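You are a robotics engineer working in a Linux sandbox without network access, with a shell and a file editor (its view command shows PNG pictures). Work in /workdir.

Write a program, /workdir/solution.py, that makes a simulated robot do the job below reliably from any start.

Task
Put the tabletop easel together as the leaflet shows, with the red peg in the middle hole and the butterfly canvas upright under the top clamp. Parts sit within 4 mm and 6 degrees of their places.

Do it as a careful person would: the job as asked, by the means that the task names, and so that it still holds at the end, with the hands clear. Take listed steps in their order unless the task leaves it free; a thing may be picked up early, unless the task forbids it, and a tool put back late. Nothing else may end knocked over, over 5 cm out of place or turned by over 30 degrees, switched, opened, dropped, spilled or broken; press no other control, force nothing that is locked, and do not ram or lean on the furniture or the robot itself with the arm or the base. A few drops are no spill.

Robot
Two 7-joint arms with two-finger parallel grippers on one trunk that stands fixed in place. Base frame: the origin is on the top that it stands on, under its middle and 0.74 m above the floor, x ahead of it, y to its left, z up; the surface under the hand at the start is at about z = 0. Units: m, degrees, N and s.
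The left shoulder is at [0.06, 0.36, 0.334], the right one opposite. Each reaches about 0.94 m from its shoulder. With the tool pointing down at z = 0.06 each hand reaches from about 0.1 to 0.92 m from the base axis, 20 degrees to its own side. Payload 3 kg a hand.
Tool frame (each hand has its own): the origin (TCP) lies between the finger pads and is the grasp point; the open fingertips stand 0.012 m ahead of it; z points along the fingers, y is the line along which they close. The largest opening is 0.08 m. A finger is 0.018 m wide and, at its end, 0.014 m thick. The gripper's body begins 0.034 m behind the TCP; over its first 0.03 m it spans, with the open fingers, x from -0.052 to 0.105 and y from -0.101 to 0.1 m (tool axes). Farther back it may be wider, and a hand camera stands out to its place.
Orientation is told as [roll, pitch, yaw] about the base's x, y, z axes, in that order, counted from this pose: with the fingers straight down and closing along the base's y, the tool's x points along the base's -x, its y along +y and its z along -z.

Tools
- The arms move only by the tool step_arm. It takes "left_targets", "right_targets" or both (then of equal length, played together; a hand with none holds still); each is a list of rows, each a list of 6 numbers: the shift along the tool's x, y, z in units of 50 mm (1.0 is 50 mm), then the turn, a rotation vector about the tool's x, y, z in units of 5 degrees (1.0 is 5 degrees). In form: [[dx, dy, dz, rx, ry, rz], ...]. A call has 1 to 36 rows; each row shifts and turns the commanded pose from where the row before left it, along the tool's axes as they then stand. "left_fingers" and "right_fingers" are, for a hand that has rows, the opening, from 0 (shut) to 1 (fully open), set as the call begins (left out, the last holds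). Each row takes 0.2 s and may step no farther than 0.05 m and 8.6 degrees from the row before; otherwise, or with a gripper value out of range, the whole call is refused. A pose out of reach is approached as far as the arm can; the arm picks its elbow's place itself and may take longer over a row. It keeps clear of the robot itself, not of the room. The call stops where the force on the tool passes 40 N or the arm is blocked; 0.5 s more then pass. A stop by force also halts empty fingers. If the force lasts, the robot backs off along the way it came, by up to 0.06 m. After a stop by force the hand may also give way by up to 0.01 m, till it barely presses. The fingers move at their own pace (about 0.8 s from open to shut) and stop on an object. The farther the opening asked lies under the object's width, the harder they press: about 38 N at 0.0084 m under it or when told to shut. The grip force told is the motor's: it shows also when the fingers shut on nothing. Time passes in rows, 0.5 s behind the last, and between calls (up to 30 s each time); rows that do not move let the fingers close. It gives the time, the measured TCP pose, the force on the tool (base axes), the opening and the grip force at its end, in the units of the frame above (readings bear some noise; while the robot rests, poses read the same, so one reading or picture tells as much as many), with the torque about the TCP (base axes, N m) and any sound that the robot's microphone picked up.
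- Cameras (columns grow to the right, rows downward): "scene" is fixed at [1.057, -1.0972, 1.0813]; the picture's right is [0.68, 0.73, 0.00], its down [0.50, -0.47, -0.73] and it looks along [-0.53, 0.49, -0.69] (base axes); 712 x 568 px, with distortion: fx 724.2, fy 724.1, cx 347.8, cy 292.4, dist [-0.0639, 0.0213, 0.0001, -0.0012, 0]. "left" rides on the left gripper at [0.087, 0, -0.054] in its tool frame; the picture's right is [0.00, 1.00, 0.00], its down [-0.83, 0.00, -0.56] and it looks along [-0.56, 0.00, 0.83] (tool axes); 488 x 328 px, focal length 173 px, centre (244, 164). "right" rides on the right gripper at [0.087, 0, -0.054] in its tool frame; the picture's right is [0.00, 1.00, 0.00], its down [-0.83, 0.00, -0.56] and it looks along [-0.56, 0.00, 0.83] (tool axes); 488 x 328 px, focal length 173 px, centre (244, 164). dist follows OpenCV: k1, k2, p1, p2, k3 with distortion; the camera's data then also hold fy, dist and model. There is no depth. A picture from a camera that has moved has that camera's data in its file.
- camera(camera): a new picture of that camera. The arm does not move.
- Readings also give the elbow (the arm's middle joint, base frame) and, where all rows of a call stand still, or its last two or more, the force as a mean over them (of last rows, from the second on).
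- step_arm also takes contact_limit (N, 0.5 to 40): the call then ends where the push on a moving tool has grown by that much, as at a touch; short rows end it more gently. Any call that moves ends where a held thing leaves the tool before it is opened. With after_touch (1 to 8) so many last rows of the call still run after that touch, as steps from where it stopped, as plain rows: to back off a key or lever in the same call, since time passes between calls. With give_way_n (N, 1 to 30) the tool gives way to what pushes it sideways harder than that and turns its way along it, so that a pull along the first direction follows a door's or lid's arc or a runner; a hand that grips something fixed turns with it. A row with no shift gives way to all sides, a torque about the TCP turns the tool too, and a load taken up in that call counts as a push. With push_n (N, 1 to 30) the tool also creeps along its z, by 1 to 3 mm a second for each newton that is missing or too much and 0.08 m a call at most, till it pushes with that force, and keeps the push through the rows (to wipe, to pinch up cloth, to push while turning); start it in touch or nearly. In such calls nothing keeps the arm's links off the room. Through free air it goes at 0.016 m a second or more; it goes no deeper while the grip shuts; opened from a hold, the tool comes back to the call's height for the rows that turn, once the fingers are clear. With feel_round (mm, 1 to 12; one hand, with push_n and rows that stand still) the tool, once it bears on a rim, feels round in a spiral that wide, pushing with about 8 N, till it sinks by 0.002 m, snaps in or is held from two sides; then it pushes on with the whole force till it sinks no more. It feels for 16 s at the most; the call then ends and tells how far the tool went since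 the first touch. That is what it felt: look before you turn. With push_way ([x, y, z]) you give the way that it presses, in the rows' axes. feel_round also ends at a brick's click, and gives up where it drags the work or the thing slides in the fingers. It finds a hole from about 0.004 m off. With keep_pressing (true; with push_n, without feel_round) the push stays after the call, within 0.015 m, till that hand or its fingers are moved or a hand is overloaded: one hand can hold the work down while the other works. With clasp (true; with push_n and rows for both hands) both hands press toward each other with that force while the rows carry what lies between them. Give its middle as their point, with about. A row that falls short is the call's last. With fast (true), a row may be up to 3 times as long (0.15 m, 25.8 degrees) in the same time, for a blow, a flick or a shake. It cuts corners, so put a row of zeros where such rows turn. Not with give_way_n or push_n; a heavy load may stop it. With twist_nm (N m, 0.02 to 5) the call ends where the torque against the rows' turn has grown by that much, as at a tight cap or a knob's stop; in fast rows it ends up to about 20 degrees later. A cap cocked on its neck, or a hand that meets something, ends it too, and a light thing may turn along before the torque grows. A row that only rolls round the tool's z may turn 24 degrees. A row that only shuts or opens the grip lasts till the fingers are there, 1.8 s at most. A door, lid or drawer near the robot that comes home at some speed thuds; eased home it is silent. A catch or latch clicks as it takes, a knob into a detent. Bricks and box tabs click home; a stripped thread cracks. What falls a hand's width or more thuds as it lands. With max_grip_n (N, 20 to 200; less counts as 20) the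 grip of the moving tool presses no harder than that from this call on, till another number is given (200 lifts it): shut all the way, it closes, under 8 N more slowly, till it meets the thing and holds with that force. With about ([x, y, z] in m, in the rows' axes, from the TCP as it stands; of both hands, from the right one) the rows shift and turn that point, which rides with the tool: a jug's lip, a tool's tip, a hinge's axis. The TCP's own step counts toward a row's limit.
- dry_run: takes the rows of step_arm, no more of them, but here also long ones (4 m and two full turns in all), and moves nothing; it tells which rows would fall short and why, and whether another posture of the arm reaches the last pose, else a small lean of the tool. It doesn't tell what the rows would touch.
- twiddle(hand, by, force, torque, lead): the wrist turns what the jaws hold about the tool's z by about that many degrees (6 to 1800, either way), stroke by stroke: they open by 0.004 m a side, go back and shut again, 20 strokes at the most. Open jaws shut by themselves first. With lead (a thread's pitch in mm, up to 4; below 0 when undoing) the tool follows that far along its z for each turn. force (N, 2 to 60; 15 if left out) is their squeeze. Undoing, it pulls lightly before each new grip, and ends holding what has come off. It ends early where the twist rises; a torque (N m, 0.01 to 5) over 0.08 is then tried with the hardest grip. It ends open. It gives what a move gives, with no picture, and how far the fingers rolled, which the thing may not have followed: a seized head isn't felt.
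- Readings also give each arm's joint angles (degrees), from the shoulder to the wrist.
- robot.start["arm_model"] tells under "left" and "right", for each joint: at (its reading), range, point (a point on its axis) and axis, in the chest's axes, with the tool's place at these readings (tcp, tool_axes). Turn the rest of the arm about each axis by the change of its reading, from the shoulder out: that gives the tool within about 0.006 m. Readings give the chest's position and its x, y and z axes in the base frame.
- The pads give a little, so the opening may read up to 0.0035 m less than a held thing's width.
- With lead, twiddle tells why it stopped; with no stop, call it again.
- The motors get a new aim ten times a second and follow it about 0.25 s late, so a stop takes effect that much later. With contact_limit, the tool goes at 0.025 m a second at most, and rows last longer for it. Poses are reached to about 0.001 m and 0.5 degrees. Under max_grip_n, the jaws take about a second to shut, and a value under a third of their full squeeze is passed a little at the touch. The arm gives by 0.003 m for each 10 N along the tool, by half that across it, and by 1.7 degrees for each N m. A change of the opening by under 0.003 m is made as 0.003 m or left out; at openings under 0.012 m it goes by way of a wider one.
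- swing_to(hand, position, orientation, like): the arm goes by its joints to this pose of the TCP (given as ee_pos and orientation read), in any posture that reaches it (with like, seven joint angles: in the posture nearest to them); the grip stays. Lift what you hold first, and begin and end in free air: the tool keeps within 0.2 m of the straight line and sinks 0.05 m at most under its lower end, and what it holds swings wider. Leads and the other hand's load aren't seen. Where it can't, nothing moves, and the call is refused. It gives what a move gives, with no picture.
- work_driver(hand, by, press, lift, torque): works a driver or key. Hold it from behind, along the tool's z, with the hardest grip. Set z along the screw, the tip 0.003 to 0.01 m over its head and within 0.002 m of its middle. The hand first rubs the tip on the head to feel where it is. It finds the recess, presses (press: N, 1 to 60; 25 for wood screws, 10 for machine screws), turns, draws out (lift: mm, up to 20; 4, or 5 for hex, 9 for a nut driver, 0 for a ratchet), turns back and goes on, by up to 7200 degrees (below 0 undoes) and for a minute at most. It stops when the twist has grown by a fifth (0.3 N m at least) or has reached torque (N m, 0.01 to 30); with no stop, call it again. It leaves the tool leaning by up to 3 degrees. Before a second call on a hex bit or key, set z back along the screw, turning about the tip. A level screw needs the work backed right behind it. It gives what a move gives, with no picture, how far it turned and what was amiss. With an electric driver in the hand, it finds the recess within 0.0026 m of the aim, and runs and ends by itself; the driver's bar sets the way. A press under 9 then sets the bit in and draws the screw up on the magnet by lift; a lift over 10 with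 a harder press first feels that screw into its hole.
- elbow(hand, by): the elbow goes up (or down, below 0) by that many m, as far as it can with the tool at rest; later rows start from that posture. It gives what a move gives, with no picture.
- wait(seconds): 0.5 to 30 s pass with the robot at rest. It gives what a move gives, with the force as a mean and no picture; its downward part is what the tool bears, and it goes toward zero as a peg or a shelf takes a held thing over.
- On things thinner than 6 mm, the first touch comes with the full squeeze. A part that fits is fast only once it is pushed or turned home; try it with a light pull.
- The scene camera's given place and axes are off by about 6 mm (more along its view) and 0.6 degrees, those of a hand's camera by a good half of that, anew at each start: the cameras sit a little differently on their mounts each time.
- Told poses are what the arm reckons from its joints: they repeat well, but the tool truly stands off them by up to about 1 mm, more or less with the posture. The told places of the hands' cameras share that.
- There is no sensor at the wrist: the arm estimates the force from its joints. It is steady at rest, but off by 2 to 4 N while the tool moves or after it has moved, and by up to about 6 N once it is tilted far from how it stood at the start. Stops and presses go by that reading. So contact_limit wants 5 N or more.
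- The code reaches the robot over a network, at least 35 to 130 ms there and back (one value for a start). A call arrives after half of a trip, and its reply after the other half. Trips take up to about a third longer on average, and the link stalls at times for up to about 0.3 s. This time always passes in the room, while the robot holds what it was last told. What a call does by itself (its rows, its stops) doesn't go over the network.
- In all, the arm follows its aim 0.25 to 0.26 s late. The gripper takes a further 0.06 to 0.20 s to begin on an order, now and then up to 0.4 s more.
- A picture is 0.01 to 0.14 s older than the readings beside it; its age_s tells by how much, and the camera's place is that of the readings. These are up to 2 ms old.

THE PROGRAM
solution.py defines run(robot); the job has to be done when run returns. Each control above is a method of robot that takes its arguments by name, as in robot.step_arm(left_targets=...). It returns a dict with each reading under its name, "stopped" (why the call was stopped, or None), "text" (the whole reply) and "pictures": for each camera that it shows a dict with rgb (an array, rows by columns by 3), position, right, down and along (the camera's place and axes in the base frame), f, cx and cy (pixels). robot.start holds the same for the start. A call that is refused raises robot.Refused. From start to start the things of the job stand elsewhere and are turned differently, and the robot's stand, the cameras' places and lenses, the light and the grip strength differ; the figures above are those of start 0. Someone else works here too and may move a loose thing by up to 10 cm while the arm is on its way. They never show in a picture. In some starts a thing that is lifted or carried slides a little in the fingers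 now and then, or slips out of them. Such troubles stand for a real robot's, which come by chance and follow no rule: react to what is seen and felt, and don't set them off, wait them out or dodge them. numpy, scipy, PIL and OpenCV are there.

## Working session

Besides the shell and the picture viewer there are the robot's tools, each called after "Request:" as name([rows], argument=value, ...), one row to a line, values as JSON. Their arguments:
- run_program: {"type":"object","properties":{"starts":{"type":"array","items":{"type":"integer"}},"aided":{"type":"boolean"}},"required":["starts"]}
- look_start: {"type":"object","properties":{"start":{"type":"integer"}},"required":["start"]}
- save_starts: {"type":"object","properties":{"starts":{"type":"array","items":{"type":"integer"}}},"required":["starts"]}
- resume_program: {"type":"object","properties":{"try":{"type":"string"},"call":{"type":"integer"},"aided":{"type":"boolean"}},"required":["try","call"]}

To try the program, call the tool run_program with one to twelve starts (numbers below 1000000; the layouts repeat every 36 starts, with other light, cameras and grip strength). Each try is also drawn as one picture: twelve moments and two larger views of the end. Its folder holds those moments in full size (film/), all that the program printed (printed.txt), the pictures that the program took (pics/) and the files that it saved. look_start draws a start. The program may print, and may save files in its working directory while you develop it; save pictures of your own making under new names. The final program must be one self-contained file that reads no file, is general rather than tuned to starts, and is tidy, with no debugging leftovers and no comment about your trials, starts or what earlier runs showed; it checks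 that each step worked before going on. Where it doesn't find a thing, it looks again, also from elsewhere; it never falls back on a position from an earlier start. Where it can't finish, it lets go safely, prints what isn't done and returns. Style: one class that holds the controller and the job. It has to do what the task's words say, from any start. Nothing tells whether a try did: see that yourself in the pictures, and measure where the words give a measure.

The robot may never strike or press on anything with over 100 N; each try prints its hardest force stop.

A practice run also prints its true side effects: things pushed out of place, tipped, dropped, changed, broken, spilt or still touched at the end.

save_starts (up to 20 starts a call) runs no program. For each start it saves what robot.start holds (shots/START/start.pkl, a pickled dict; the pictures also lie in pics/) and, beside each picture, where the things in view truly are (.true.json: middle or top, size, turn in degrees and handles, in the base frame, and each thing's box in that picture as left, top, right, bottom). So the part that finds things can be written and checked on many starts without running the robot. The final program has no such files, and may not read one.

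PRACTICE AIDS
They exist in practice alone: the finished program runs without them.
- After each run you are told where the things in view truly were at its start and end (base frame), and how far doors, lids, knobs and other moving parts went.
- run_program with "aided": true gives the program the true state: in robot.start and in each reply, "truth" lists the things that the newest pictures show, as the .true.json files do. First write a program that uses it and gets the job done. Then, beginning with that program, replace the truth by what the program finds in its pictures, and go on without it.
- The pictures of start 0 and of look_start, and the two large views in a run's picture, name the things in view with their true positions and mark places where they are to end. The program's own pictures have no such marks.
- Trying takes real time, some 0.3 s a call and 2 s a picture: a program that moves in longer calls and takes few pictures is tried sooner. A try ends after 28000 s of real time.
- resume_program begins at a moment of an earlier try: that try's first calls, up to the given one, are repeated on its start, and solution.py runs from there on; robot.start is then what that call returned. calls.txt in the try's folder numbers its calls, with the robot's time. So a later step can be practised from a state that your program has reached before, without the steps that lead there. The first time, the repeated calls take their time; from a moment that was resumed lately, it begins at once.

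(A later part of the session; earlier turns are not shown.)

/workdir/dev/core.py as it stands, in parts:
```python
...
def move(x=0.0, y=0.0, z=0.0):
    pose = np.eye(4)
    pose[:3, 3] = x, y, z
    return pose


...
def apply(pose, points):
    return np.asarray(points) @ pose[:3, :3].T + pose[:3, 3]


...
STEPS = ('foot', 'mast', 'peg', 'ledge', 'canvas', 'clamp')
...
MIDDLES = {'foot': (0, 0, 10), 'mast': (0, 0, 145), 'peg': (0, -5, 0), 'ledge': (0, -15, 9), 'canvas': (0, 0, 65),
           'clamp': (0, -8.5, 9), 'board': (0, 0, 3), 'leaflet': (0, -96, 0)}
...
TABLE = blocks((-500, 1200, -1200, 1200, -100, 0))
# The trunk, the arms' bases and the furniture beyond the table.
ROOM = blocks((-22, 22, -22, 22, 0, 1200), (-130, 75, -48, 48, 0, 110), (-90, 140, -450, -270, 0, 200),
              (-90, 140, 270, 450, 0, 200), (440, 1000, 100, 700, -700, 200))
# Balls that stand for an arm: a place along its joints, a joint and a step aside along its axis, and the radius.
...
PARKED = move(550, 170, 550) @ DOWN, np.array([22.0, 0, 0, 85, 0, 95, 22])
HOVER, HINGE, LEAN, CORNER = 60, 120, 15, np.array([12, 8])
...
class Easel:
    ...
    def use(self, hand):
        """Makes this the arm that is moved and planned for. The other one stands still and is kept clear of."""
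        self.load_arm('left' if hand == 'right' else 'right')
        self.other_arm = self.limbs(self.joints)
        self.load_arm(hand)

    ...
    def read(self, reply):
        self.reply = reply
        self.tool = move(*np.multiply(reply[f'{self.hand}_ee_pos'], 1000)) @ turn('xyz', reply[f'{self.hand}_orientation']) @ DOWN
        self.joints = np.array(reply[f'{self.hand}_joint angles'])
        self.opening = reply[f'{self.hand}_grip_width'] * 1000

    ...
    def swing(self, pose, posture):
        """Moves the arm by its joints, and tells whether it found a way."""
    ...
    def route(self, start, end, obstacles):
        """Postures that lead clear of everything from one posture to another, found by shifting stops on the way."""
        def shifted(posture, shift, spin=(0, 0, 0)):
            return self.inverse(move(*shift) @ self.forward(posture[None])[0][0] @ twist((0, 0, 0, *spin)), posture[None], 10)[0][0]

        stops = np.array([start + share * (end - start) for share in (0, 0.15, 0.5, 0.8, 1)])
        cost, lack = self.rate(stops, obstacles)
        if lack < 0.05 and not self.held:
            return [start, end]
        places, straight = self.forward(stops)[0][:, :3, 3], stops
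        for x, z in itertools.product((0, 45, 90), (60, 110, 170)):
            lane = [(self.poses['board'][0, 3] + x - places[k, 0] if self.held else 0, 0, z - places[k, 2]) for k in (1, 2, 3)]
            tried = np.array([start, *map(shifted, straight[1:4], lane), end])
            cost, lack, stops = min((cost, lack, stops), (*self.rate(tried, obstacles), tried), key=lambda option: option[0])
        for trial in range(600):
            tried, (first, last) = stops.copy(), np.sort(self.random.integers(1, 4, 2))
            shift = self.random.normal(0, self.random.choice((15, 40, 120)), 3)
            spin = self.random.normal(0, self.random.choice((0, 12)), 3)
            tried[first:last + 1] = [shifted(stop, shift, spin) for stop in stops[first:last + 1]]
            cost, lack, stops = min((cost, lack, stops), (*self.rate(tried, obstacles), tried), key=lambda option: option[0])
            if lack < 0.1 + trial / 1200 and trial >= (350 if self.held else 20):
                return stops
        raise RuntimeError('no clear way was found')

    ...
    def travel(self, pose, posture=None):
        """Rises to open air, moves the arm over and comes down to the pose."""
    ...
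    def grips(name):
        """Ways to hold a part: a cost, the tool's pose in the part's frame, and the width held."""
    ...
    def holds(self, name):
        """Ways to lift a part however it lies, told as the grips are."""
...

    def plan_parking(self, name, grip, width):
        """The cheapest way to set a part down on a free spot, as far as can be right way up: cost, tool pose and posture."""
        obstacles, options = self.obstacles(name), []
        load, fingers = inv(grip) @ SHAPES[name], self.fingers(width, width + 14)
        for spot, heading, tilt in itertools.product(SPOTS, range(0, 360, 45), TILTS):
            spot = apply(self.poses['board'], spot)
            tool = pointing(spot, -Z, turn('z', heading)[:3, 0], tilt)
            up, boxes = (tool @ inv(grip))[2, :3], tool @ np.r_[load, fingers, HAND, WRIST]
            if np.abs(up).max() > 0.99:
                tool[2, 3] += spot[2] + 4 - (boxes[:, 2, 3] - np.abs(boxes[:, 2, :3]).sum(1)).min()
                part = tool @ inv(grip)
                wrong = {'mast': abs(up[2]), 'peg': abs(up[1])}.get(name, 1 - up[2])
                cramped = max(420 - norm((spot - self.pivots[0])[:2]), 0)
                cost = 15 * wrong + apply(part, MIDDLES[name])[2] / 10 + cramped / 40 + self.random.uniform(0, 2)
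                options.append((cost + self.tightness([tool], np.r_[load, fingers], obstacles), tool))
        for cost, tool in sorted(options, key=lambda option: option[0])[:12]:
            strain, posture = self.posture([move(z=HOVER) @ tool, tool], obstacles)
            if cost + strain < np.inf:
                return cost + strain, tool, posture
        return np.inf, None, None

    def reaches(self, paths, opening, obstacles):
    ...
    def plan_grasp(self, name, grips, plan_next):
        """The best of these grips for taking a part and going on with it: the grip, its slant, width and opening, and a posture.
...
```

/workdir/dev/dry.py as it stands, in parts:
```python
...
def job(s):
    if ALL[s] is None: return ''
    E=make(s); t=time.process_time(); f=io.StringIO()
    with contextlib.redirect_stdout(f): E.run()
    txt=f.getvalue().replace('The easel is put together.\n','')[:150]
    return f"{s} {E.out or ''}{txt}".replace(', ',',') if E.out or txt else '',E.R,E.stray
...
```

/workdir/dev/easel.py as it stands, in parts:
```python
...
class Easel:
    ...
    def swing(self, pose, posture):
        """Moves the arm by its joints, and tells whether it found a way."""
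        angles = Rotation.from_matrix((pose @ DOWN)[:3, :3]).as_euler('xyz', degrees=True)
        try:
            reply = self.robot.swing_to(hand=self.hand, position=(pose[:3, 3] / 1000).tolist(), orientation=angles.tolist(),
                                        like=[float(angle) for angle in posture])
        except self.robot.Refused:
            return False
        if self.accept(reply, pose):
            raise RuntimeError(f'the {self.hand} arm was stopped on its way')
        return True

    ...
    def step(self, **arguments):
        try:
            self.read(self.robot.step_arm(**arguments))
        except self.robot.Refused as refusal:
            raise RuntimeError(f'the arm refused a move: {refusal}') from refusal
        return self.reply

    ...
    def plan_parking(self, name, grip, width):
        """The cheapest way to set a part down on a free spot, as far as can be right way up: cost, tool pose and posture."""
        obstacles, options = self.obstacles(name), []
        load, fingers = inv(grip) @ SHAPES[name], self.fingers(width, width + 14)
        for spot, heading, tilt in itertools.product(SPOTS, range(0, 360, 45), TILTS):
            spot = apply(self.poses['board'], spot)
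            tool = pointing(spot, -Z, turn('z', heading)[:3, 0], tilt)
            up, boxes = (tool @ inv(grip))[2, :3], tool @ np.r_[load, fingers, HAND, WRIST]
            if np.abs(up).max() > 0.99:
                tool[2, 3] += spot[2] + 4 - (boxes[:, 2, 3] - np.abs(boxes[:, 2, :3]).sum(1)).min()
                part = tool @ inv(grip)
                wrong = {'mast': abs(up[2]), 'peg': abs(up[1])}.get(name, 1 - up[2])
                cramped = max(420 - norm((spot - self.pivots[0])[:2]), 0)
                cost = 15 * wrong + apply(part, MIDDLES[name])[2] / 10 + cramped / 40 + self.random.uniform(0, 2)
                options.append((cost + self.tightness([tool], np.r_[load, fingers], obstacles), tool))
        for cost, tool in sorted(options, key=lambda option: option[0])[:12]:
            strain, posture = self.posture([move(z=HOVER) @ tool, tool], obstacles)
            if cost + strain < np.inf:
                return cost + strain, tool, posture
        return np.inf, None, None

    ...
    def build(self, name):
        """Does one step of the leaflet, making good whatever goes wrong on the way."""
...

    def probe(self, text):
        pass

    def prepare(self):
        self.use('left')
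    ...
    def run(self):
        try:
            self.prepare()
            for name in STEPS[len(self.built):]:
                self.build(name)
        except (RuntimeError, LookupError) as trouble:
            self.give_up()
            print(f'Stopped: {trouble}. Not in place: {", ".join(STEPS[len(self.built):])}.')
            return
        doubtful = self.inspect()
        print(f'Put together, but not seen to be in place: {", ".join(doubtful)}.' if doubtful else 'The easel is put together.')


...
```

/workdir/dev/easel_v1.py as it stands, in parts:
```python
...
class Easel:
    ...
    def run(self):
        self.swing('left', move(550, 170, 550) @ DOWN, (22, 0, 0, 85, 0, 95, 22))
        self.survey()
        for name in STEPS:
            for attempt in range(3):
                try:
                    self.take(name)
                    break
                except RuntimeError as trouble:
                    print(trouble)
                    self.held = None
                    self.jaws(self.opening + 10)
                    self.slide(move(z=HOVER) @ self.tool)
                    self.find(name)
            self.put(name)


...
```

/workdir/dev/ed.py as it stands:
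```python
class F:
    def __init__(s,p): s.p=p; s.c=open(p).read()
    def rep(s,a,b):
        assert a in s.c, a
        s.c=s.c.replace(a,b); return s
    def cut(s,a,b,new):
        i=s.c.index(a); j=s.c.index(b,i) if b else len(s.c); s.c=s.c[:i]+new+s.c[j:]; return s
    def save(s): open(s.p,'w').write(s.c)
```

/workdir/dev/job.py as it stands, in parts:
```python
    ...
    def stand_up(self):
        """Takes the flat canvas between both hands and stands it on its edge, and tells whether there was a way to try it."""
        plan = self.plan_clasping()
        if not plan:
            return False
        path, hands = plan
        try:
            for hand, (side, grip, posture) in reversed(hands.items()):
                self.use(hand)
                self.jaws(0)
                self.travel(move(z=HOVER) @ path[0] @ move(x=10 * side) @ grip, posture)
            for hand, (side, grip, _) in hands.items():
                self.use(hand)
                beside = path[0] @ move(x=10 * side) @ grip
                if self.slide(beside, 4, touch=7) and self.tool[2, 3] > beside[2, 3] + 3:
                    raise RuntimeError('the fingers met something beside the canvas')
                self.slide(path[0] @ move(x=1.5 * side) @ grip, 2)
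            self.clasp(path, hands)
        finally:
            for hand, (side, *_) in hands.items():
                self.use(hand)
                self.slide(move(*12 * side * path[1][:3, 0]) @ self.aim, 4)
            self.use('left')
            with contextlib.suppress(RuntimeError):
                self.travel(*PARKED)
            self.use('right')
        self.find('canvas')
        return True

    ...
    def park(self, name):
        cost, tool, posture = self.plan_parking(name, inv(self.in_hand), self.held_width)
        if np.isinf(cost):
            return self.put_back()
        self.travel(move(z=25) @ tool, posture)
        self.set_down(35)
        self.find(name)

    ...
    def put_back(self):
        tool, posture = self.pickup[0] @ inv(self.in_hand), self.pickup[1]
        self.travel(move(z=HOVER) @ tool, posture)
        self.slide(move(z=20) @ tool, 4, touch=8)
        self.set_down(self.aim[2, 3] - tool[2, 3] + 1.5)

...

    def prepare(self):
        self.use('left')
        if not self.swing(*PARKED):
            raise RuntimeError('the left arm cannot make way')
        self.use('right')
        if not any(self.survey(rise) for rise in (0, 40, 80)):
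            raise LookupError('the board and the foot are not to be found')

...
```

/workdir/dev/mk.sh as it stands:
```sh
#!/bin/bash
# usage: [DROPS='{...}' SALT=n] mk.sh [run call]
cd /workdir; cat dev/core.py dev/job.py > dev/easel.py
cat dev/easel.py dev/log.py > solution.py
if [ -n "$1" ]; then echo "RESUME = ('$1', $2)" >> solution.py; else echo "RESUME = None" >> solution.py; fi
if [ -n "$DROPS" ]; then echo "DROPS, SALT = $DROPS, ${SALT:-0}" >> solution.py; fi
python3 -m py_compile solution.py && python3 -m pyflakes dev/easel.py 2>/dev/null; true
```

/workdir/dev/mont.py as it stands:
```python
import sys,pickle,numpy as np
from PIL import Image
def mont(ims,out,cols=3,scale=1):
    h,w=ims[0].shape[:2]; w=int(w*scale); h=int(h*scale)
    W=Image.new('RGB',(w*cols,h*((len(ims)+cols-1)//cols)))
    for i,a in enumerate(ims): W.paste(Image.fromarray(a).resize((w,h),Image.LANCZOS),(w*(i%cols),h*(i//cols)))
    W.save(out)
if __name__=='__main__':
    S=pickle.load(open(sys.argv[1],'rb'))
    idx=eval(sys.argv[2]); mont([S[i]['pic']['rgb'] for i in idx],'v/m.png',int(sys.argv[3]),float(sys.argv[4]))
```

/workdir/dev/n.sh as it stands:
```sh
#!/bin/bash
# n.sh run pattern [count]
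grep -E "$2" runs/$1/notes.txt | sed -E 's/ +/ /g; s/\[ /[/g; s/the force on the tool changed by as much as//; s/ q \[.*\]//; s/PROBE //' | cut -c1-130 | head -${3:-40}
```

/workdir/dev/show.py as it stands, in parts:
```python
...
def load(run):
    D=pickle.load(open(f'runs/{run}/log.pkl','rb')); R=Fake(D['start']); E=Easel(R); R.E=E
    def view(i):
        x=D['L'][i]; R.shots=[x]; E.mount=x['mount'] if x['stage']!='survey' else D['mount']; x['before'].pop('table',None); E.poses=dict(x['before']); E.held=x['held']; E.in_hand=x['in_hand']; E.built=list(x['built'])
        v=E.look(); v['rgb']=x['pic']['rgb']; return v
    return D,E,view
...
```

```bash
cd /workdir; cat > /tmp/e.py <<'E'
import sys; sys.path.insert(0,'dev')
from ed import F
F('dev/core.py').rep('''# The trunk, the arms' bases and the furniture beyond the table.
''','''# The trunk, the arms' bases, the furniture beyond the table and the wall on the left.
''').rep('''(440, 1000, 100, 700, -700, 200))''','''(440, 1000, 100, 700, -700, 200), (-500, 1200, 490, 900, -700, 1500))''').rep(
'''trial >= (350 if self.held else 20)''','''trial >= (350 if self.held else 80)''').rep(
'''    def plan_parking(self, name, grip, width):
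        """The cheapest way to set a part down on a free spot, as far as can be right way up: cost, tool pose and posture."""
''','''    def parkings(self, name, grip, width, count):
        """Ways to set a part down on a free spot, as far as can be right way up, the best first: cost, tool pose and posture."""
''').rep('''key=lambda option: option[0])[:12]:
            strain, posture = self.posture([move(z=HOVER) @ tool, tool], obstacles)
            if cost + strain < np.inf:
                return cost + strain, tool, posture
        return np.inf, None, None
''','''key=lambda option: option[0])[:count]:
            strain, posture = self.posture([move(z=HOVER) @ tool, tool], obstacles) if cost < np.inf else (np.inf, None)
            if strain < np.inf:
                yield cost + strain, tool, posture

    def plan_parking(self, name, grip, width):
        return next(self.parkings(name, grip, width, 12), (np.inf, None, None))

    def handy(self, name, pose):
        """Tells whether the part whose turn it is could go straight to its place if it lay like this."""
        known, self.poses = self.poses, {**self.poses, name: pose}
        plan = name == STEPS[len(self.built)] and self.plan_grasp(name, self.grips(name), self.plan_placing)
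        self.poses = known
        return bool(plan)
''').save()
F('dev/job.py').rep('''        cost, tool, posture = self.plan_parking(name, inv(self.in_hand), self.held_width)
        if np.isinf(cost):
            return self.put_back()
''','''        options = list(self.parkings(name, inv(self.in_hand), self.held_width, 40))
        if not options:
            return self.put_back()
        _, tool, posture = next((option for option in options if self.handy(name, option[1] @ self.in_hand)), options[0])
''').rep('''            self.use('left')
            with contextlib.suppress(RuntimeError):
                self.travel(*PARKED)
            self.use('right')
''','''            self.make_way()
''').rep('''    def prepare(self):
        self.use('left')
        if not self.swing(*PARKED):
            raise RuntimeError('the left arm cannot make way')
        self.use('right')
''','''    def make_way(self):
        """Parks the left arm. Should it not get there, the right arm keeps clear of it where it stands."""
        self.use('left')
        for _ in range(3):
            with contextlib.suppress(RuntimeError):
                self.travel(*PARKED)
                break
        self.use('right')

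    def prepare(self):
        self.make_way()
''').save()
E
python3 /tmp/e.py; dev/mk.sh; cat > dev/t74.py <<'E'
from show import *
import time
D,E,view=load('052_start108')
for call in (89,137,183):
    x=[l for l in D['L'] if l['call']<=call][-1]; y=[l for l in D['L'] if l['call']>call][0]
    E.poses=dict(y['before']); E.built=list(y['built']); E.read(x['read']); E.use('right'); E.held=None
    t=time.time(); plan=E.plan_grasp('mast',E.holds('mast'),E.plan_parking); grip,_,width=plan[:3]
    E.held='mast'
    o=list(E.parkings('mast',grip,width,40)); print(call,len(o),round(time.time()-t))
    for c,tool,q in o:
        P=tool@inv(grip); print('  ',round(c,1),apply(P,MIDDLES['mast']).round(),P[:3,2].round(1),E.handy('mast',P),round(time.time()-t))
E
OMP_NUM_THREADS=1 python3 dev/t74.py
```

```text
89 40 2
   3.1 [295.  38.  15.] [-1.  0.  0.] False 3
   4.1 [371.  30.  15.] [1. 0. 0.] False 3
   4.1 [300.  36.  15.] [ 0.7 -0.7  0. ] True 3
   4.5 [301.  38.  15.] [1. 0. 0.] False 3
   5.6 [300.  41.  15.] [0.7 0.7 0. ] False 3
   5.8 [ 332. -480.   14.] [-1.  0.  0.] False 3
   5.7 [296.  41.  15.] [-0.7  0.7  0. ] False 4
   5.9 [297.  37.  32.] [-0.7 -0.7 -0.1] False 4
   6.2 [298.  35.  32.] [-0.  -1.   0.1] False 4
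   6.8 [371.  30.  32.] [1.  0.  0.1] False 4
   6.5 [296.  38.  32.] [-1.   0.  -0.1] False 4
   10.1 [ 338. -480.   14.] [1. 0. 0.] True 4
   7.4 [301.  38.  32.] [ 1.   0.  -0.1] False 4
   8.9 [301.  41.  32.] [0.7 0.7 0.1] False 5
   7.4 [ 338. -264.   20.] [-1.  0.  0.] False 5
   7.2 [368.  32.  32.] [ 0.   1.  -0.1] False 5
   7.6 [370.  30.  32.] [ 1.   0.  -0.1] False 5
   7.6 [301.  36.  32.] [ 0.7 -0.7  0.1] True 5
   8.5 [298.  41.  15.] [0. 1. 0.] True 6
   8.6 [300.  40.  32.] [ 0.7  0.7 -0.1] False 6
   8.2 [298.  41.  32.] [ 0.   1.  -0.1] True 6
   7.8 [295.  38.  32.] [-1.   0.   0.1] False 7
   7.9 [297.  40.  32.] [-0.7  0.7 -0.1] False 7
   8.5 [302.  38.  32.] [1.  0.  0.1] False 7
   10.3 [ 337. -478.   14.] [0.7 0.7 0. ] False 7
   8.5 [296.  36.  15.] [-0.7 -0.7  0. ] False 7
   9.7 [ 333. -482.   14.] [-0.7 -0.7  0. ] False 7
   8.9 [365.  30.  32.] [-1.   0.  -0.1] False 8
   9.3 [370.  27.  32.] [ 0.7 -0.7  0.1] True 8
   10.6 [ 333. -482.   31.] [-0.7 -0.7 -0.1] False 8
   12.1 [ 337. -480.   31.] [ 1.   0.  -0.1] True 8
   11.7 [ 337. -477.   31.] [0.7 0.7 0.1] True 8
   10.3 [ 331. -480.   31.] [-1.   0.   0.1] False 9
   11.6 [ 332. -480.   31.] [-1.   0.  -0.1] False 9
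   14.6 [ 338. -480.   31.] [1.  0.  0.1] True 9
   13.0 [ 336. -478.   31.] [ 0.7  0.7 -0.1] False 9
   12.0 [ 339. -264.   37.] [-1.   0.  -0.1] False 9
   11.3 [ 338. -264.   38.] [-1.   0.   0.1] False 9
   13.6 [ 341. -262.   37.] [ 0.   1.  -0.1] False 10
   12.6 [ 332. -483.   31.] [-0.7 -0.7  0.1] True 10
137 32 16
   2.5 [323.  30.  14.] [-1.  0.  0.] False 17
   3.1 [343.  38.  14.] [1. 0. 0.] False 17
   3.8 [330.  70.  14.] [0.7 0.7 0. ] False 17
   3.2 [253.  38.  14.] [-1.  0.  0.] False 17
   3.9 [413.  30.  14.] [1. 0. 0.] False 17
   3.9 [266.   7.  14.] [-0.7 -0.7  0. ] False 17
   4.4 [266.  70.  14.] [-0.7  0.7  0. ] False 17
   7.9 [368.  73.  32.] [ 0.   1.  -0.1] False 18
   6.5 [414.  30.  32.] [1.  0.  0.1] False 18
   6.2 [266.  71.  32.] [-0.7  0.7  0.1] False 18
   10.0 [ 386. -264.   19.] [1. 0. 0.] True 18
   6.9 [341.  38.  32.] [ 1.   0.  -0.1] False 18
   7.3 [329.  69.  32.] [ 0.7  0.7 -0.1] False 19
   6.7 [368. -16.  32.] [-0.  -1.   0.1] True 19
   8.3 [298.  82.  32.] [ 0.   1.  -0.1] True 20
   7.0 [268.   8.  32.] [-0.7 -0.7 -0.1] False 20
   6.8 [325.  30.  32.] [-1.   0.  -0.1] False 20
   10.3 [ 380. -480.   12.] [1. 0. 0.] True 21
   7.8 [331.  71.  32.] [0.7 0.7 0.1] False 21
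   7.5 [411.  30.  32.] [ 1.   0.  -0.1] False 21
   7.1 [255.  38.  32.] [-1.   0.  -0.1] False 21
   7.4 [331.   6.  32.] [ 0.7 -0.7  0.1] True 22
   7.4 [298.  -8.  32.] [-0.  -1.   0.1] False 22
   7.9 [344.  38.  32.] [1.  0.  0.1] False 22
   7.4 [322.  30.  32.] [-1.   0.   0.1] True 22
   7.6 [252.  38.  32.] [-1.   0.   0.1] False 23
   7.9 [266.   6.  32.] [-0.7 -0.7  0.1] False 23
   11.8 [ 381. -480.   31.] [1.  0.  0.1] True 23
   15.4 [ 367. -447.   31.] [0.7 0.7 0.1] True 23
   11.7 [ 302. -447.   31.] [-0.7  0.7  0.1] False 24
   13.5 [ 387. -264.   38.] [1.  0.  0.1] True 24
   14.1 [ 378. -480.   31.] [ 1.   0.  -0.1] True 25
183 34 14
   2.3 [266.   7.  14.] [-0.7 -0.7  0. ] False 14
   2.9 [266.  70.  14.] [-0.7  0.7  0. ] False 14
   3.1 [343.  38.  14.] [1. 0. 0.] False 14
   3.4 [413.  30.  14.] [1. 0. 0.] False 14
   3.0 [253.  38.  14.] [-1.  0.  0.] False 14
   4.1 [330.  70.  14.] [0.7 0.7 0. ] False 15
   3.6 [323.  30.  14.] [-1.  0.  0.] False 15
   9.2 [ 380. -480.   12.] [1. 0. 0.] True 15
   6.3 [254.  38.  32.] [-1.   0.  -0.1] False 15
   7.0 [329.  69.  32.] [ 0.7  0.7 -0.1] False 16
   9.9 [ 386. -264.   19.] [1. 0. 0.] True 16
   6.5 [324.  30.  32.] [-1.   0.  -0.1] False 16
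   6.7 [298.  -7.  32.] [-0.  -1.   0.1] False 16
   7.0 [413.  30.  32.] [1.  0.  0.1] False 16
   7.2 [267.   7.  32.] [-0.7 -0.7 -0.1] False 16
   7.6 [342.  38.  32.] [ 1.   0.  -0.1] False 17
   7.9 [330.  71.  32.] [0.7 0.7 0.1] False 17
   8.7 [298.  82.  32.] [ 0.   1.  -0.1] True 18
   7.8 [412.  30.  32.] [ 1.   0.  -0.1] False 18
   7.3 [322.  30.  32.] [-1.   0.   0.1] True 18
   7.4 [266.   6.  32.] [-0.7 -0.7  0.1] False 18
   7.7 [330.   6.  32.] [ 0.7 -0.7  0.1] True 19
   8.2 [344.  38.  32.] [1.  0.  0.1] False 19
   7.7 [253.  38.  32.] [-1.   0.   0.1] False 19
   9.7 [368.  74.  32.] [ 0.   1.  -0.1] False 19
   8.0 [266.  71.  32.] [-0.7  0.7  0.1] False 19
   8.2 [368. -16.  32.] [-0.  -1.   0.1] True 20
   12.1 [ 380. -480.   31.] [1.  0.  0.1] True 20
   12.0 [ 335. -435.   31.] [0.  1.  0.1] True 21
   11.7 [ 289. -480.   31.] [-1.   0.   0.1] False 21
   13.7 [ 379. -480.   31.] [ 1.   0.  -0.1] True 22
   12.3 [ 303. -448.   31.] [-0.7  0.7  0.1] False 22
   13.2 [ 385. -264.   37.] [ 1.   0.  -0.1] True 22
   16.8 [ 367. -448.   31.] [0.7 0.7 0.1] True 23
```

```bash
cd /workdir; cat > /tmp/e.py <<'E'
import sys; sys.path.insert(0,'dev')
from ed import F
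F('dev/core.py').rep('''                cramped = max(420 - norm((spot - self.pivots[0])[:2]), 0)
                cost = 15 * wrong + apply(part, MIDDLES[name])[2] / 10 + cramped / 40 + self.random.uniform(0, 2)
''','''                x, _, z = apply(part, MIDDLES[name])
                cramped, near_edge = max(420 - norm((spot - self.pivots[0])[:2]), 0), max(x - self.poses['board'][0, 3] - 60, 0)
                cost = 15 * wrong + z / 10 + cramped / 40 + near_edge / 10 + self.random.uniform(0, 2)
''').save()
E
python3 /tmp/e.py
cat > dev/final.sh <<'E'
#!/bin/bash
cd /workdir; cat dev/core.py dev/job.py > dev/easel.py
python3 - <<'P'
import re
s=open('dev/easel.py').read()
s=s.replace("    def probe(self, text):\n        pass\n\n","")
s=re.sub(r"\n +self\.probe\(.*\)(?=\n)","",s)
s=s.replace("            for name in STEPS[len(self.built):]:\n                self.build(name)","            for name in STEPS:\n                self.build(name)")
assert 'probe' not in s
open('solution.py','w').write(s)
P
python3 -m py_compile solution.py; python3 -m pyflakes solution.py; wc solution.py
E
chmod +x dev/final.sh; dev/final.sh; cat dev/dry.py | head -60
```

```text
 1402 10599 82146 solution.py
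"""Dry run of the whole job with a kinematic stand-in."""
from show import *
from multiprocessing import Pool
import io,contextlib
ALL=pickle.load(open('dev/all36.pkl','rb')); START=pickle.load(open('runs/020_start52/log.pkl','rb'))['start']
def make(s):
    E=Easel(Fake(START)); E.poses=dict(ALL[s]); edge=E.poses.pop('table'); E.out=[]; E.stray={}; E.butterfly_seen=True
    E.use('left'); E.other_arm_left=E.limbs(E.inverse(PARKED[0],PARKED[1][None])[0][0]); E.use('right'); E.other_arm=E.other_arm_left
    def advance(a,q):
        if E.held:
            T=E.forward(np.linspace(E.joints,q,12))[0]@E.in_hand; x=(T@(*MIDDLES[E.held],1))[:,0].max()
            E.stray[E.held]=min(E.stray.get(E.held,999),edge[0,3]-x)
        E.tool=E.aim=E.forward(q[None])[0][0]; E.joints=np.array(q)
    route=E.route; E.R=[]
    def rt(a,b,o):
        t=time.process_time(); r=route(a,b,o)
        if len(r)>2:
            P=np.concatenate([E.between(u,v,4) for u,v in zip(r,r[1:])]); T=E.forward(P)[0]
            z=np.median((T@E.in_hand@(*MIDDLES[E.held],1))[:,2]) if E.held else 0
            E.R.append((E.held or 'none',z,len(P),E.rate(r,o)[1],time.process_time()-t))
        return r
    E.route=rt; E.advance=advance
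    def slide(goal,step=20,touch=None,about=0,push=None):
        if touch and E.held in ('mast','ledge','canvas','clamp') and E.built and E.held==STEPS[len(E.built)]:
            g=E.goals(E.held)[0][1]; p=(inv(g)@goal@E.in_hand)[:3,3]; h=p[2]
            if -12<h<-3 and norm(p[:2])<9: goal=move(*-h*g[:3,2])@goal; E.tool=E.aim=goal; return True
        if touch==10 and not E.held: w=(goal-E.aim)[:3,3]; E.true['canvas']=move(*w*(1-10/norm(w)))@E.poses['canvas']
        q,ok=E.inverse(goal,E.joints[None])
        if not ok[0]: E.out.append(f'REACH{goal[:3,3].round()}{E.held}')
        E.joints=q[0]; E.tool=E.aim=goal
    take=E.take
    def tk(n,g,s,w,*a): E.w=w; take(n,g,s,w,*a)
    def jaws(o): E.opening=o or E.w
    park=E.park; E.true={}
    def pk(n):
        park(n); T=move(z=-50)@E.aim@E.in_hand; up=T[2,:3]; k=np.abs(up).argmax(); u=np.eye(3)[k]*np.sign(up[k])
        R=Rotation.align_vectors([Z],[T[:3,:3]@u])[0].as_matrix(); m=apply(T,MIDDLES[n]); T=T.copy(); T[:3,:3]=R@T[:3,:3]; T[:3,3]+=m-apply(T,MIDDLES[n])
        T[2,3]+=3-apply(T,E.edges[n][:,0])[:,2].min(); E.true[n]=T; E.out.append(f'park {n} {up.round().astype(int)}@{(inv(E.poses["board"])@T@(*MIDDLES[n],1))[:2].round()}')
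    def find(n,rise=0): E.poses[n]=E.true[n]
    def fe(): E.poses['table']=edge; E.out.append('push')
    E.slide,E.take,E.jaws,E.prepare,E.park,E.find=slide,tk,jaws,lambda:None,pk,find; E.marks=lambda *a:1
    E.look=lambda:{}; E.fit=lambda v,g,*a,**k:({n:p for x in g for n,p in x[0].items()},0.7)
    return E
def job(s):
    if ALL[s] is None: return ''
    E=make(s); t=time.process_time(); f=io.StringIO()
    with contextlib.redirect_stdout(f): E.run()
    txt=f.getvalue().replace('The easel is put together.\n','')[:150]
    return f"{s} {E.out or ''}{txt}".replace(', ',',') if E.out or txt else '',E.R,E.stray
if __name__=='__main__':
    res=[r for r in Pool(2).map(job,[int(a) for a in sys.argv[1:]] or sorted(ALL)) if r]; print(' | '.join(r[0] for r in res if r[0]))
    for n in ('none',)+STEPS:
        a=np.array([x[1:] for r in res for x in r[1] if x[0]==n]).reshape(-1,4)*(1,1,100,1)
        if len(a): print(n,len(a),'z,len,lack%,cpu med',np.median(a,0),'max',a.max(0),'edge',np.percentile([r[2].get(n,0) for r in res],(0,50)))
python3.13: No module named pyflakes
```

Request:
run_program(starts=[200,201], aided=false)

```text
start 200: the program ran to its end; ended at 749 s after 442 calls; force stops 0; side effects: none; picture: runs/053_start200/film.png
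truly, at the start (base frame, m): easel foot middle [0.369, -0.573, 0.035], turned 133.0 degrees; easel mast middle [0.318, -0.25, 0.021], turned -177.0 degrees; ledge peg middle [0.38, -0.126, 0.015], turned 93.0 degrees; canvas ledge middle [0.401, -0.326, 0.019], turned 93.0 degrees; butterfly canvas middle [0.25, -0.194, 0.071], turned 93.0 degrees; top clamp middle [0.391, -0.194, 0.02], turned 93.0 degrees; easel parts board middle [0.333, -0.249, 0.01], turned 93.0 degrees
truly, at the end (base frame, m): easel foot middle [0.374, -0.69, 0.035], turned -170.0 degrees; easel mast middle [0.384, -0.741, 0.169], turned -169.0 degrees; ledge peg middle [0.38, -0.721, 0.114], turned -164.0 degrees; canvas ledge middle [0.381, -0.724, 0.135], turned -169.0 degrees; butterfly canvas middle [0.381, -0.732, 0.205], turned -169.0 degrees; top clamp middle [0.391, -0.194, 0.02], turned 93.0 degrees; easel leaflet middle [0.054, -0.768, 0.133], turned 85.0 degrees; easel parts board middle [0.333, -0.249, 0.01], turned 93.0 degrees
Setback: the clamp lies where it cannot be gripped.
Setback: the clamp lies where it cannot be gripped.
Setback: the clamp lies where it cannot be gripped.
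Setback: the clamp lies where it cannot be gripped.
Setback: the clamp lies where it cannot be gripped.
Setback: the clamp lies where it cannot be gripped.
Setback: the clamp lies where it cannot be gripped.
Setback: the clamp lies where it cannot be gripped.
Setback: the clamp lies where it cannot be gripped.
Setback: the clamp lies where it cannot be gripped.
Setback: the clamp lies where it cannot be gripped.
Setback: the clamp lies where it cannot be gripped.
Stopped: the clamp would not go into its place. Not in place: clamp.

start 201: the program ran to its end; ended at 535 s after 245 calls; force stops 0; side effects: none; picture: runs/053_start201/film.png
truly, at the start (base frame, m): easel foot middle [0.314, -0.546, 0.035], turned 105.0 degrees; easel mast middle [0.29, -0.198, 0.021], turned -179.0 degrees; ledge peg middle [0.356, -0.076, 0.015], turned 91.0 degrees; canvas ledge middle [0.397, -0.269, 0.019], turned -29.0 degrees; butterfly canvas middle [0.224, -0.139, 0.071], turned 91.0 degrees; top clamp middle [0.409, -0.15, 0.016], turned 72.0 degrees; easel parts board middle [0.305, -0.197, 0.01], turned 91.0 degrees
truly, at the end (base frame, m): easel foot middle [0.346, -0.69, 0.035], turned -170.0 degrees; easel mast middle [0.356, -0.741, 0.169], turned -170.0 degrees; ledge peg middle [0.353, -0.721, 0.114], turned -165.0 degrees; canvas ledge middle [0.353, -0.725, 0.135], turned -170.0 degrees; butterfly canvas middle [0.353, -0.733, 0.205], turned -170.0 degrees; top clamp middle [0.358, -0.756, 0.272], turned -168.0 degrees; easel leaflet middle [0.016, -0.686, 0.133], turned 90.0 degrees
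Setback: the mast slipped out of the fingers.
Setback: the canvas slipped out of the fingers.
The easel is put together.
```

View /workdir/runs/053_start200/film.png

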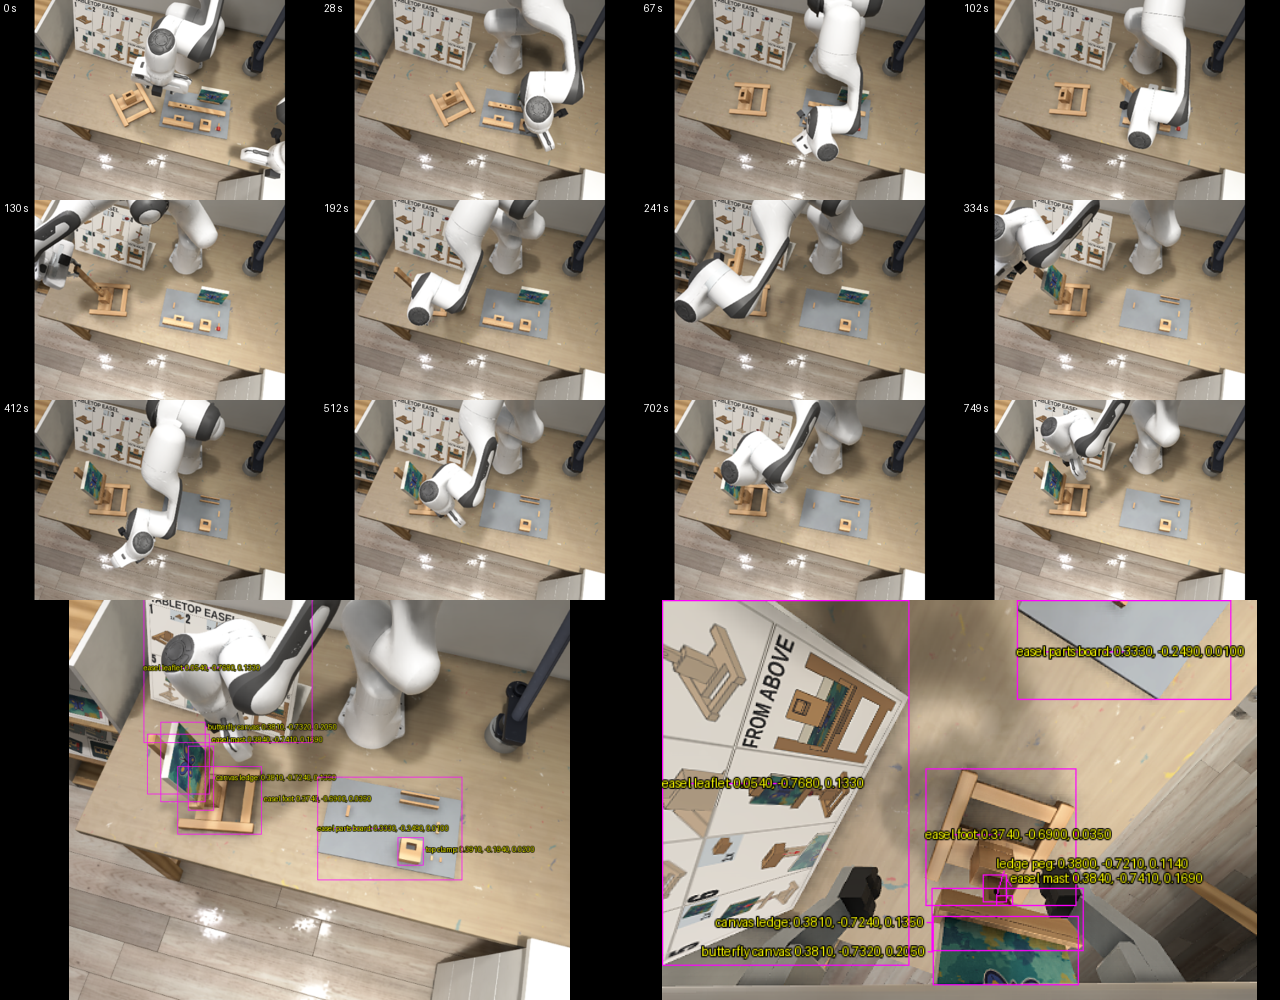

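```bash
cd /workdir; cat dev/show.py; ls runs/053_start200/pics | tr '\n' ' ' | cut -c1-1500; ls -d runs/*start20 runs/*start56 runs/*start92
```

```text
from off import *
from mont import mont
def load(run):
    D=pickle.load(open(f'runs/{run}/log.pkl','rb')); R=Fake(D['start']); E=Easel(R); R.E=E
    def view(i):
        x=D['L'][i]; R.shots=[x]; E.mount=x['mount'] if x['stage']!='survey' else D['mount']; x['before'].pop('table',None); E.poses=dict(x['before']); E.held=x['held']; E.in_hand=x['in_hand']; E.built=list(x['built'])
        v=E.look(); v['rgb']=x['pic']['rgb']; return v
    return D,E,view
def draw(E,v,poses,scale=2):
    im=cv2.resize(v['rgb'],None,fx=scale,fy=scale,interpolation=cv2.INTER_CUBIC)
    if not poses: return im
    boxes=np.concatenate([T@SHAPES[n] for n,T in poses.items()])
    for n,T in poses.items():
        e=E.visible(v,n,T,boxes)
        if len(e):
            for u,w in np.round((E.project(v,apply(T,e[:,0]))[0]+.5)*scale-.5).astype(int): im[w:w+1+(scale>2),u:u+2]=(0,0,255)
    return im
if __name__=='__main__':
    D,E,view=load(sys.argv[1]); ims=[]; sc=float(sys.argv[4]); crop=eval(sys.argv[5]) if len(sys.argv)>5 else None
    for i in eval(sys.argv[2]):
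        v=view(i); x=D['L'][i]; P={**x['before'],**({x['held']:x['tool']@x['in_hand']} if x['held'] else {}),**x.get('after',{})}; P.pop('leaflet',None)
        im=draw(E,v,P,sc)
        if crop: im=im[int(crop[2]*sc):int(crop[3]*sc),int(crop[0]*sc):int(crop[1]*sc)]
        im=np.ascontiguousarray(im); cv2.putText(im,f"{i} {x['stage']}",(4,16),0,.55,(255,0,0),2); ims.append(im)
    mont(ims,'v/m.png',int(sys.argv[3]),1)
000_left.json 000_left.png 000_right.json 000_right.png 000_scene.json 000_scene.png 005_right.json 005_right.png 008_right.json 008_right.png 012_right.json 012_right.png 014_right.json 014_right.png 018_right.json 018_right.png 020_right.json 020_right.png 025_right.json 025_right.png 028_right.json 028_right.png 030_right.json 030_right.png 045_right.json 045_right.png 052_right.json 052_right.png 054_right.json 054_right.png 056_right.json 056_right.png 071_right.json 071_right.png 083_right.json 083_right.png 091_right.json 091_right.png 093_right.json 093_right.png 095_right.json 095_right.png 109_right.json 109_right.png 111_right.json 111_right.png 114_right.json 114_right.png 116_right.json 116_right.png 120_right.json 120_right.png 125_right.json 125_right.png 128_right.json 128_right.png 130_right.json 130_right.png 139_right.json 139_right.png 148_right.json 148_right.png 152_right.json 152_right.png 155_right.json 155_right.png 157_right.json 157_right.png 169_right.json 169_right.png 174_right.json 174_right.png 183_right.json 183_right.png 189_right.json 189_right.png 194_right.json 194_right.png 199_right.json 199_right.png 205_right.json 205_right.png 207_right.json 207_right.png 212_right.json 212_right.png 219_right.json 219_right.png 224_right.json 224_right.png 229_right.json 229_right.png 235_right.json 235_right.png 237_right.json 237_right.png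 242_right.json 242_right.png 248_right.json 248_right.png 253_right.json 253_right.png 258_right.json 258_righ
runs/003_start20
runs/004_start20
runs/020_start56
runs/022_start56
runs/023_start56
runs/024_start56
runs/025_start56
runs/028_start56
runs/029_start56
runs/033_start56ls: cannot access 'runs/*start92': No such file or directory
```

```bash
cd /workdir; cp solution.py dev/final_v1.py; dev/mk.sh; tail -2 solution.py
```

```text
        print('built', len(E.built), 'cpu', round(time.process_time() - E.t0))
RESUME = None
```

Request:
run_program(starts=[200], aided=true)

```text
start 200: the program ran to its end; ended at 407 s after 174 calls; force stops 0; side effects: none; picture: runs/054_start200/film.png
truly, at the start (base frame, m): easel foot middle [0.369, -0.573, 0.035], turned 133.0 degrees; easel mast middle [0.318, -0.25, 0.021], turned -177.0 degrees; ledge peg middle [0.38, -0.126, 0.015], turned 93.0 degrees; canvas ledge middle [0.401, -0.326, 0.019], turned 93.0 degrees; butterfly canvas middle [0.25, -0.194, 0.071], turned 93.0 degrees; top clamp middle [0.391, -0.194, 0.02], turned 93.0 degrees; easel parts board middle [0.333, -0.249, 0.01], turned 93.0 degrees
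truly, at the end (base frame, m): easel foot middle [0.375, -0.69, 0.035], turned -169.0 degrees; easel mast middle [0.384, -0.741, 0.169], turned -169.0 degrees; ledge peg middle [0.38, -0.721, 0.114], turned -164.0 degrees; canvas ledge middle [0.382, -0.725, 0.135], turned -170.0 degrees; butterfly canvas middle [0.381, -0.732, 0.205], turned -168.0 degrees; top clamp middle [0.387, -0.755, 0.272], turned -169.0 degrees; easel parts board middle [0.333, -0.249, 0.01], turned 93.0 degrees
The easel is put together.
built 6 cpu 70
```

```bash
cd /workdir; cat dev/mont.py; cat runs/053_start200/pics/169_right.json | head -c 900; python3 - <<'E'
import glob,cv2,numpy as np,sys
from PIL import Image
sys.path.insert(0,'dev')
from mont import mont
fs=sorted(glob.glob('runs/053_start200/pics/*_right.png'))
ims=[]
for f in fs:
    n=int(f.split('/')[-1][:3])
    if 148<=n<=242:
        im=np.array(Image.open(f).convert('RGB')); cv2.putText(im,str(n),(4,20),0,.7,(255,0,0),2); ims.append(im)
mont(ims,'v/m.png',4,0.8)
E
sed -n 145,215p runs/053_start200/calls.txt | tr '\n' ';' | sed 's/step_arm/st/g; s/swing_to/sw/g'; echo; dev/n.sh 054_start200 "found|grip|TROUBLE" 30
```

```text
import sys,pickle,numpy as np
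from PIL import Image
def mont(ims,out,cols=3,scale=1):
    h,w=ims[0].shape[:2]; w=int(w*scale); h=int(h*scale)
    W=Image.new('RGB',(w*cols,h*((len(ims)+cols-1)//cols)))
    for i,a in enumerate(ims): W.paste(Image.fromarray(a).resize((w,h),Image.LANCZOS),(w*(i%cols),h*(i//cols)))
    W.save(out)
if __name__=='__main__':
    S=pickle.load(open(sys.argv[1],'rb'))
    idx=eval(sys.argv[2]); mont([S[i]['pic']['rgb'] for i in idx],'v/m.png',int(sys.argv[3]),float(sys.argv[4]))
{"position": [0.3629, -0.7272, 0.3821], "right": [0.1706, -0.9611, -0.2172], "down": [-0.9816, -0.1467, -0.1218], "along": [0.0852, 0.2339, -0.9685], "f": 172.8, "cx": 244.0, "cy": 164.0, "age_s": 0.023}145 318.8 s st;146 321.5 s sw;147 322.8 s sw;148 324.4 s sw;149 326.1 s sw;150 326.2 s camera;151 328.9 s sw;152 331.3 s sw;153 333.1 s sw;154 334.4 s sw;155 334.5 s camera;156 338.7 s sw;157 340.8 s sw;158 341.8 s sw;159 343.0 s sw;160 343.0 s camera;161 344.9 s sw;162 345.9 s sw;163 347.1 s sw;164 348.8 s sw;165 348.8 s camera;166 352.5 s sw;167 353.5 s sw;168 355.0 s sw;169 356.3 s sw;170 356.4 s camera;171 358.0 s sw;172 358.0 s camera;173 360.8 s st;174 362.8 s st;175 363.5 s st;176 364.6 s sw;177 364.7 s camera;178 367.5 s sw;179 368.8 s sw;180 369.9 s sw;181 371.4 s sw;182 373.0 s sw;183 373.1 s camera;184 377.5 s sw;185 378.7 s sw;186 379.6 s sw;187 381.0 s sw;188 381.1 s camera;189 383.3 s sw;190 384.9 s sw;191 385.8 s sw;192 387.4 s sw;193 387.5 s camera;194 391.0 s sw;195 392.6 s sw;196 394.8 s sw;197 395.9 s sw;198 396.1 s camera;199 398.1 s sw;200 398.2 s camera;201 401.2 s st;202 403.2 s st;203 403.9 s st;204 405.2 s sw;205 405.3 s camera;206 409.4 s sw;207 411.9 s sw;208 414.0 s sw;209 416.4 s sw;210 416.5 s camera;211 421.1 s sw;212 422.0 s sw;213 422.9 s sw;214 424.2 s sw;215 424.2 s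 camera;
[16 search] found 0.74
[16 search] found 0.80
[16 search] found 0.78
[16 search] found 0.70
[16 search] found 0.69
[16 pick_up foot] grip plan_placing [0. 25. 50. 167. 2. 18.] [0. 0. 0.] 40 62 [-26. 3. -15. 154. 22. 37. -15.] 0
[35 pick_up mast] grip plan_placing [0. 2. 276. 105. 105. -36.] [0. 0. 0.] 24 46 [47. 22. 10. 136. -32. 73. -11.] 0
[64 pick_up peg] grip plan_placing [0. -16. 9. -113. 113. 25.] [0. 0. 0.] 17 39 [19. 16. 12. 138. 11. 49. -161.] 1
[94 pick_up ledge] grip plan_placing [-62. -20. 17. 166. 0. 69.] [0. 0. 0.] 32.2 54.2 [-17. 12. -2. 149. 54. 55. 21.] 0
[117 pick_up canvas] grip plan_placing [47. 0. 113. -0. -138. -0.] [0. 0. 0.] 17 39 [44. -7. 18. 153. -20. 73. -20.] 0
[139 pick_up clamp] grip plan_placing [12. -8. 17. -0. -148. -0.] [0. 0. 0.] 55 77 [22. 10. 13. 147. -37. 48. -25.] 1
```

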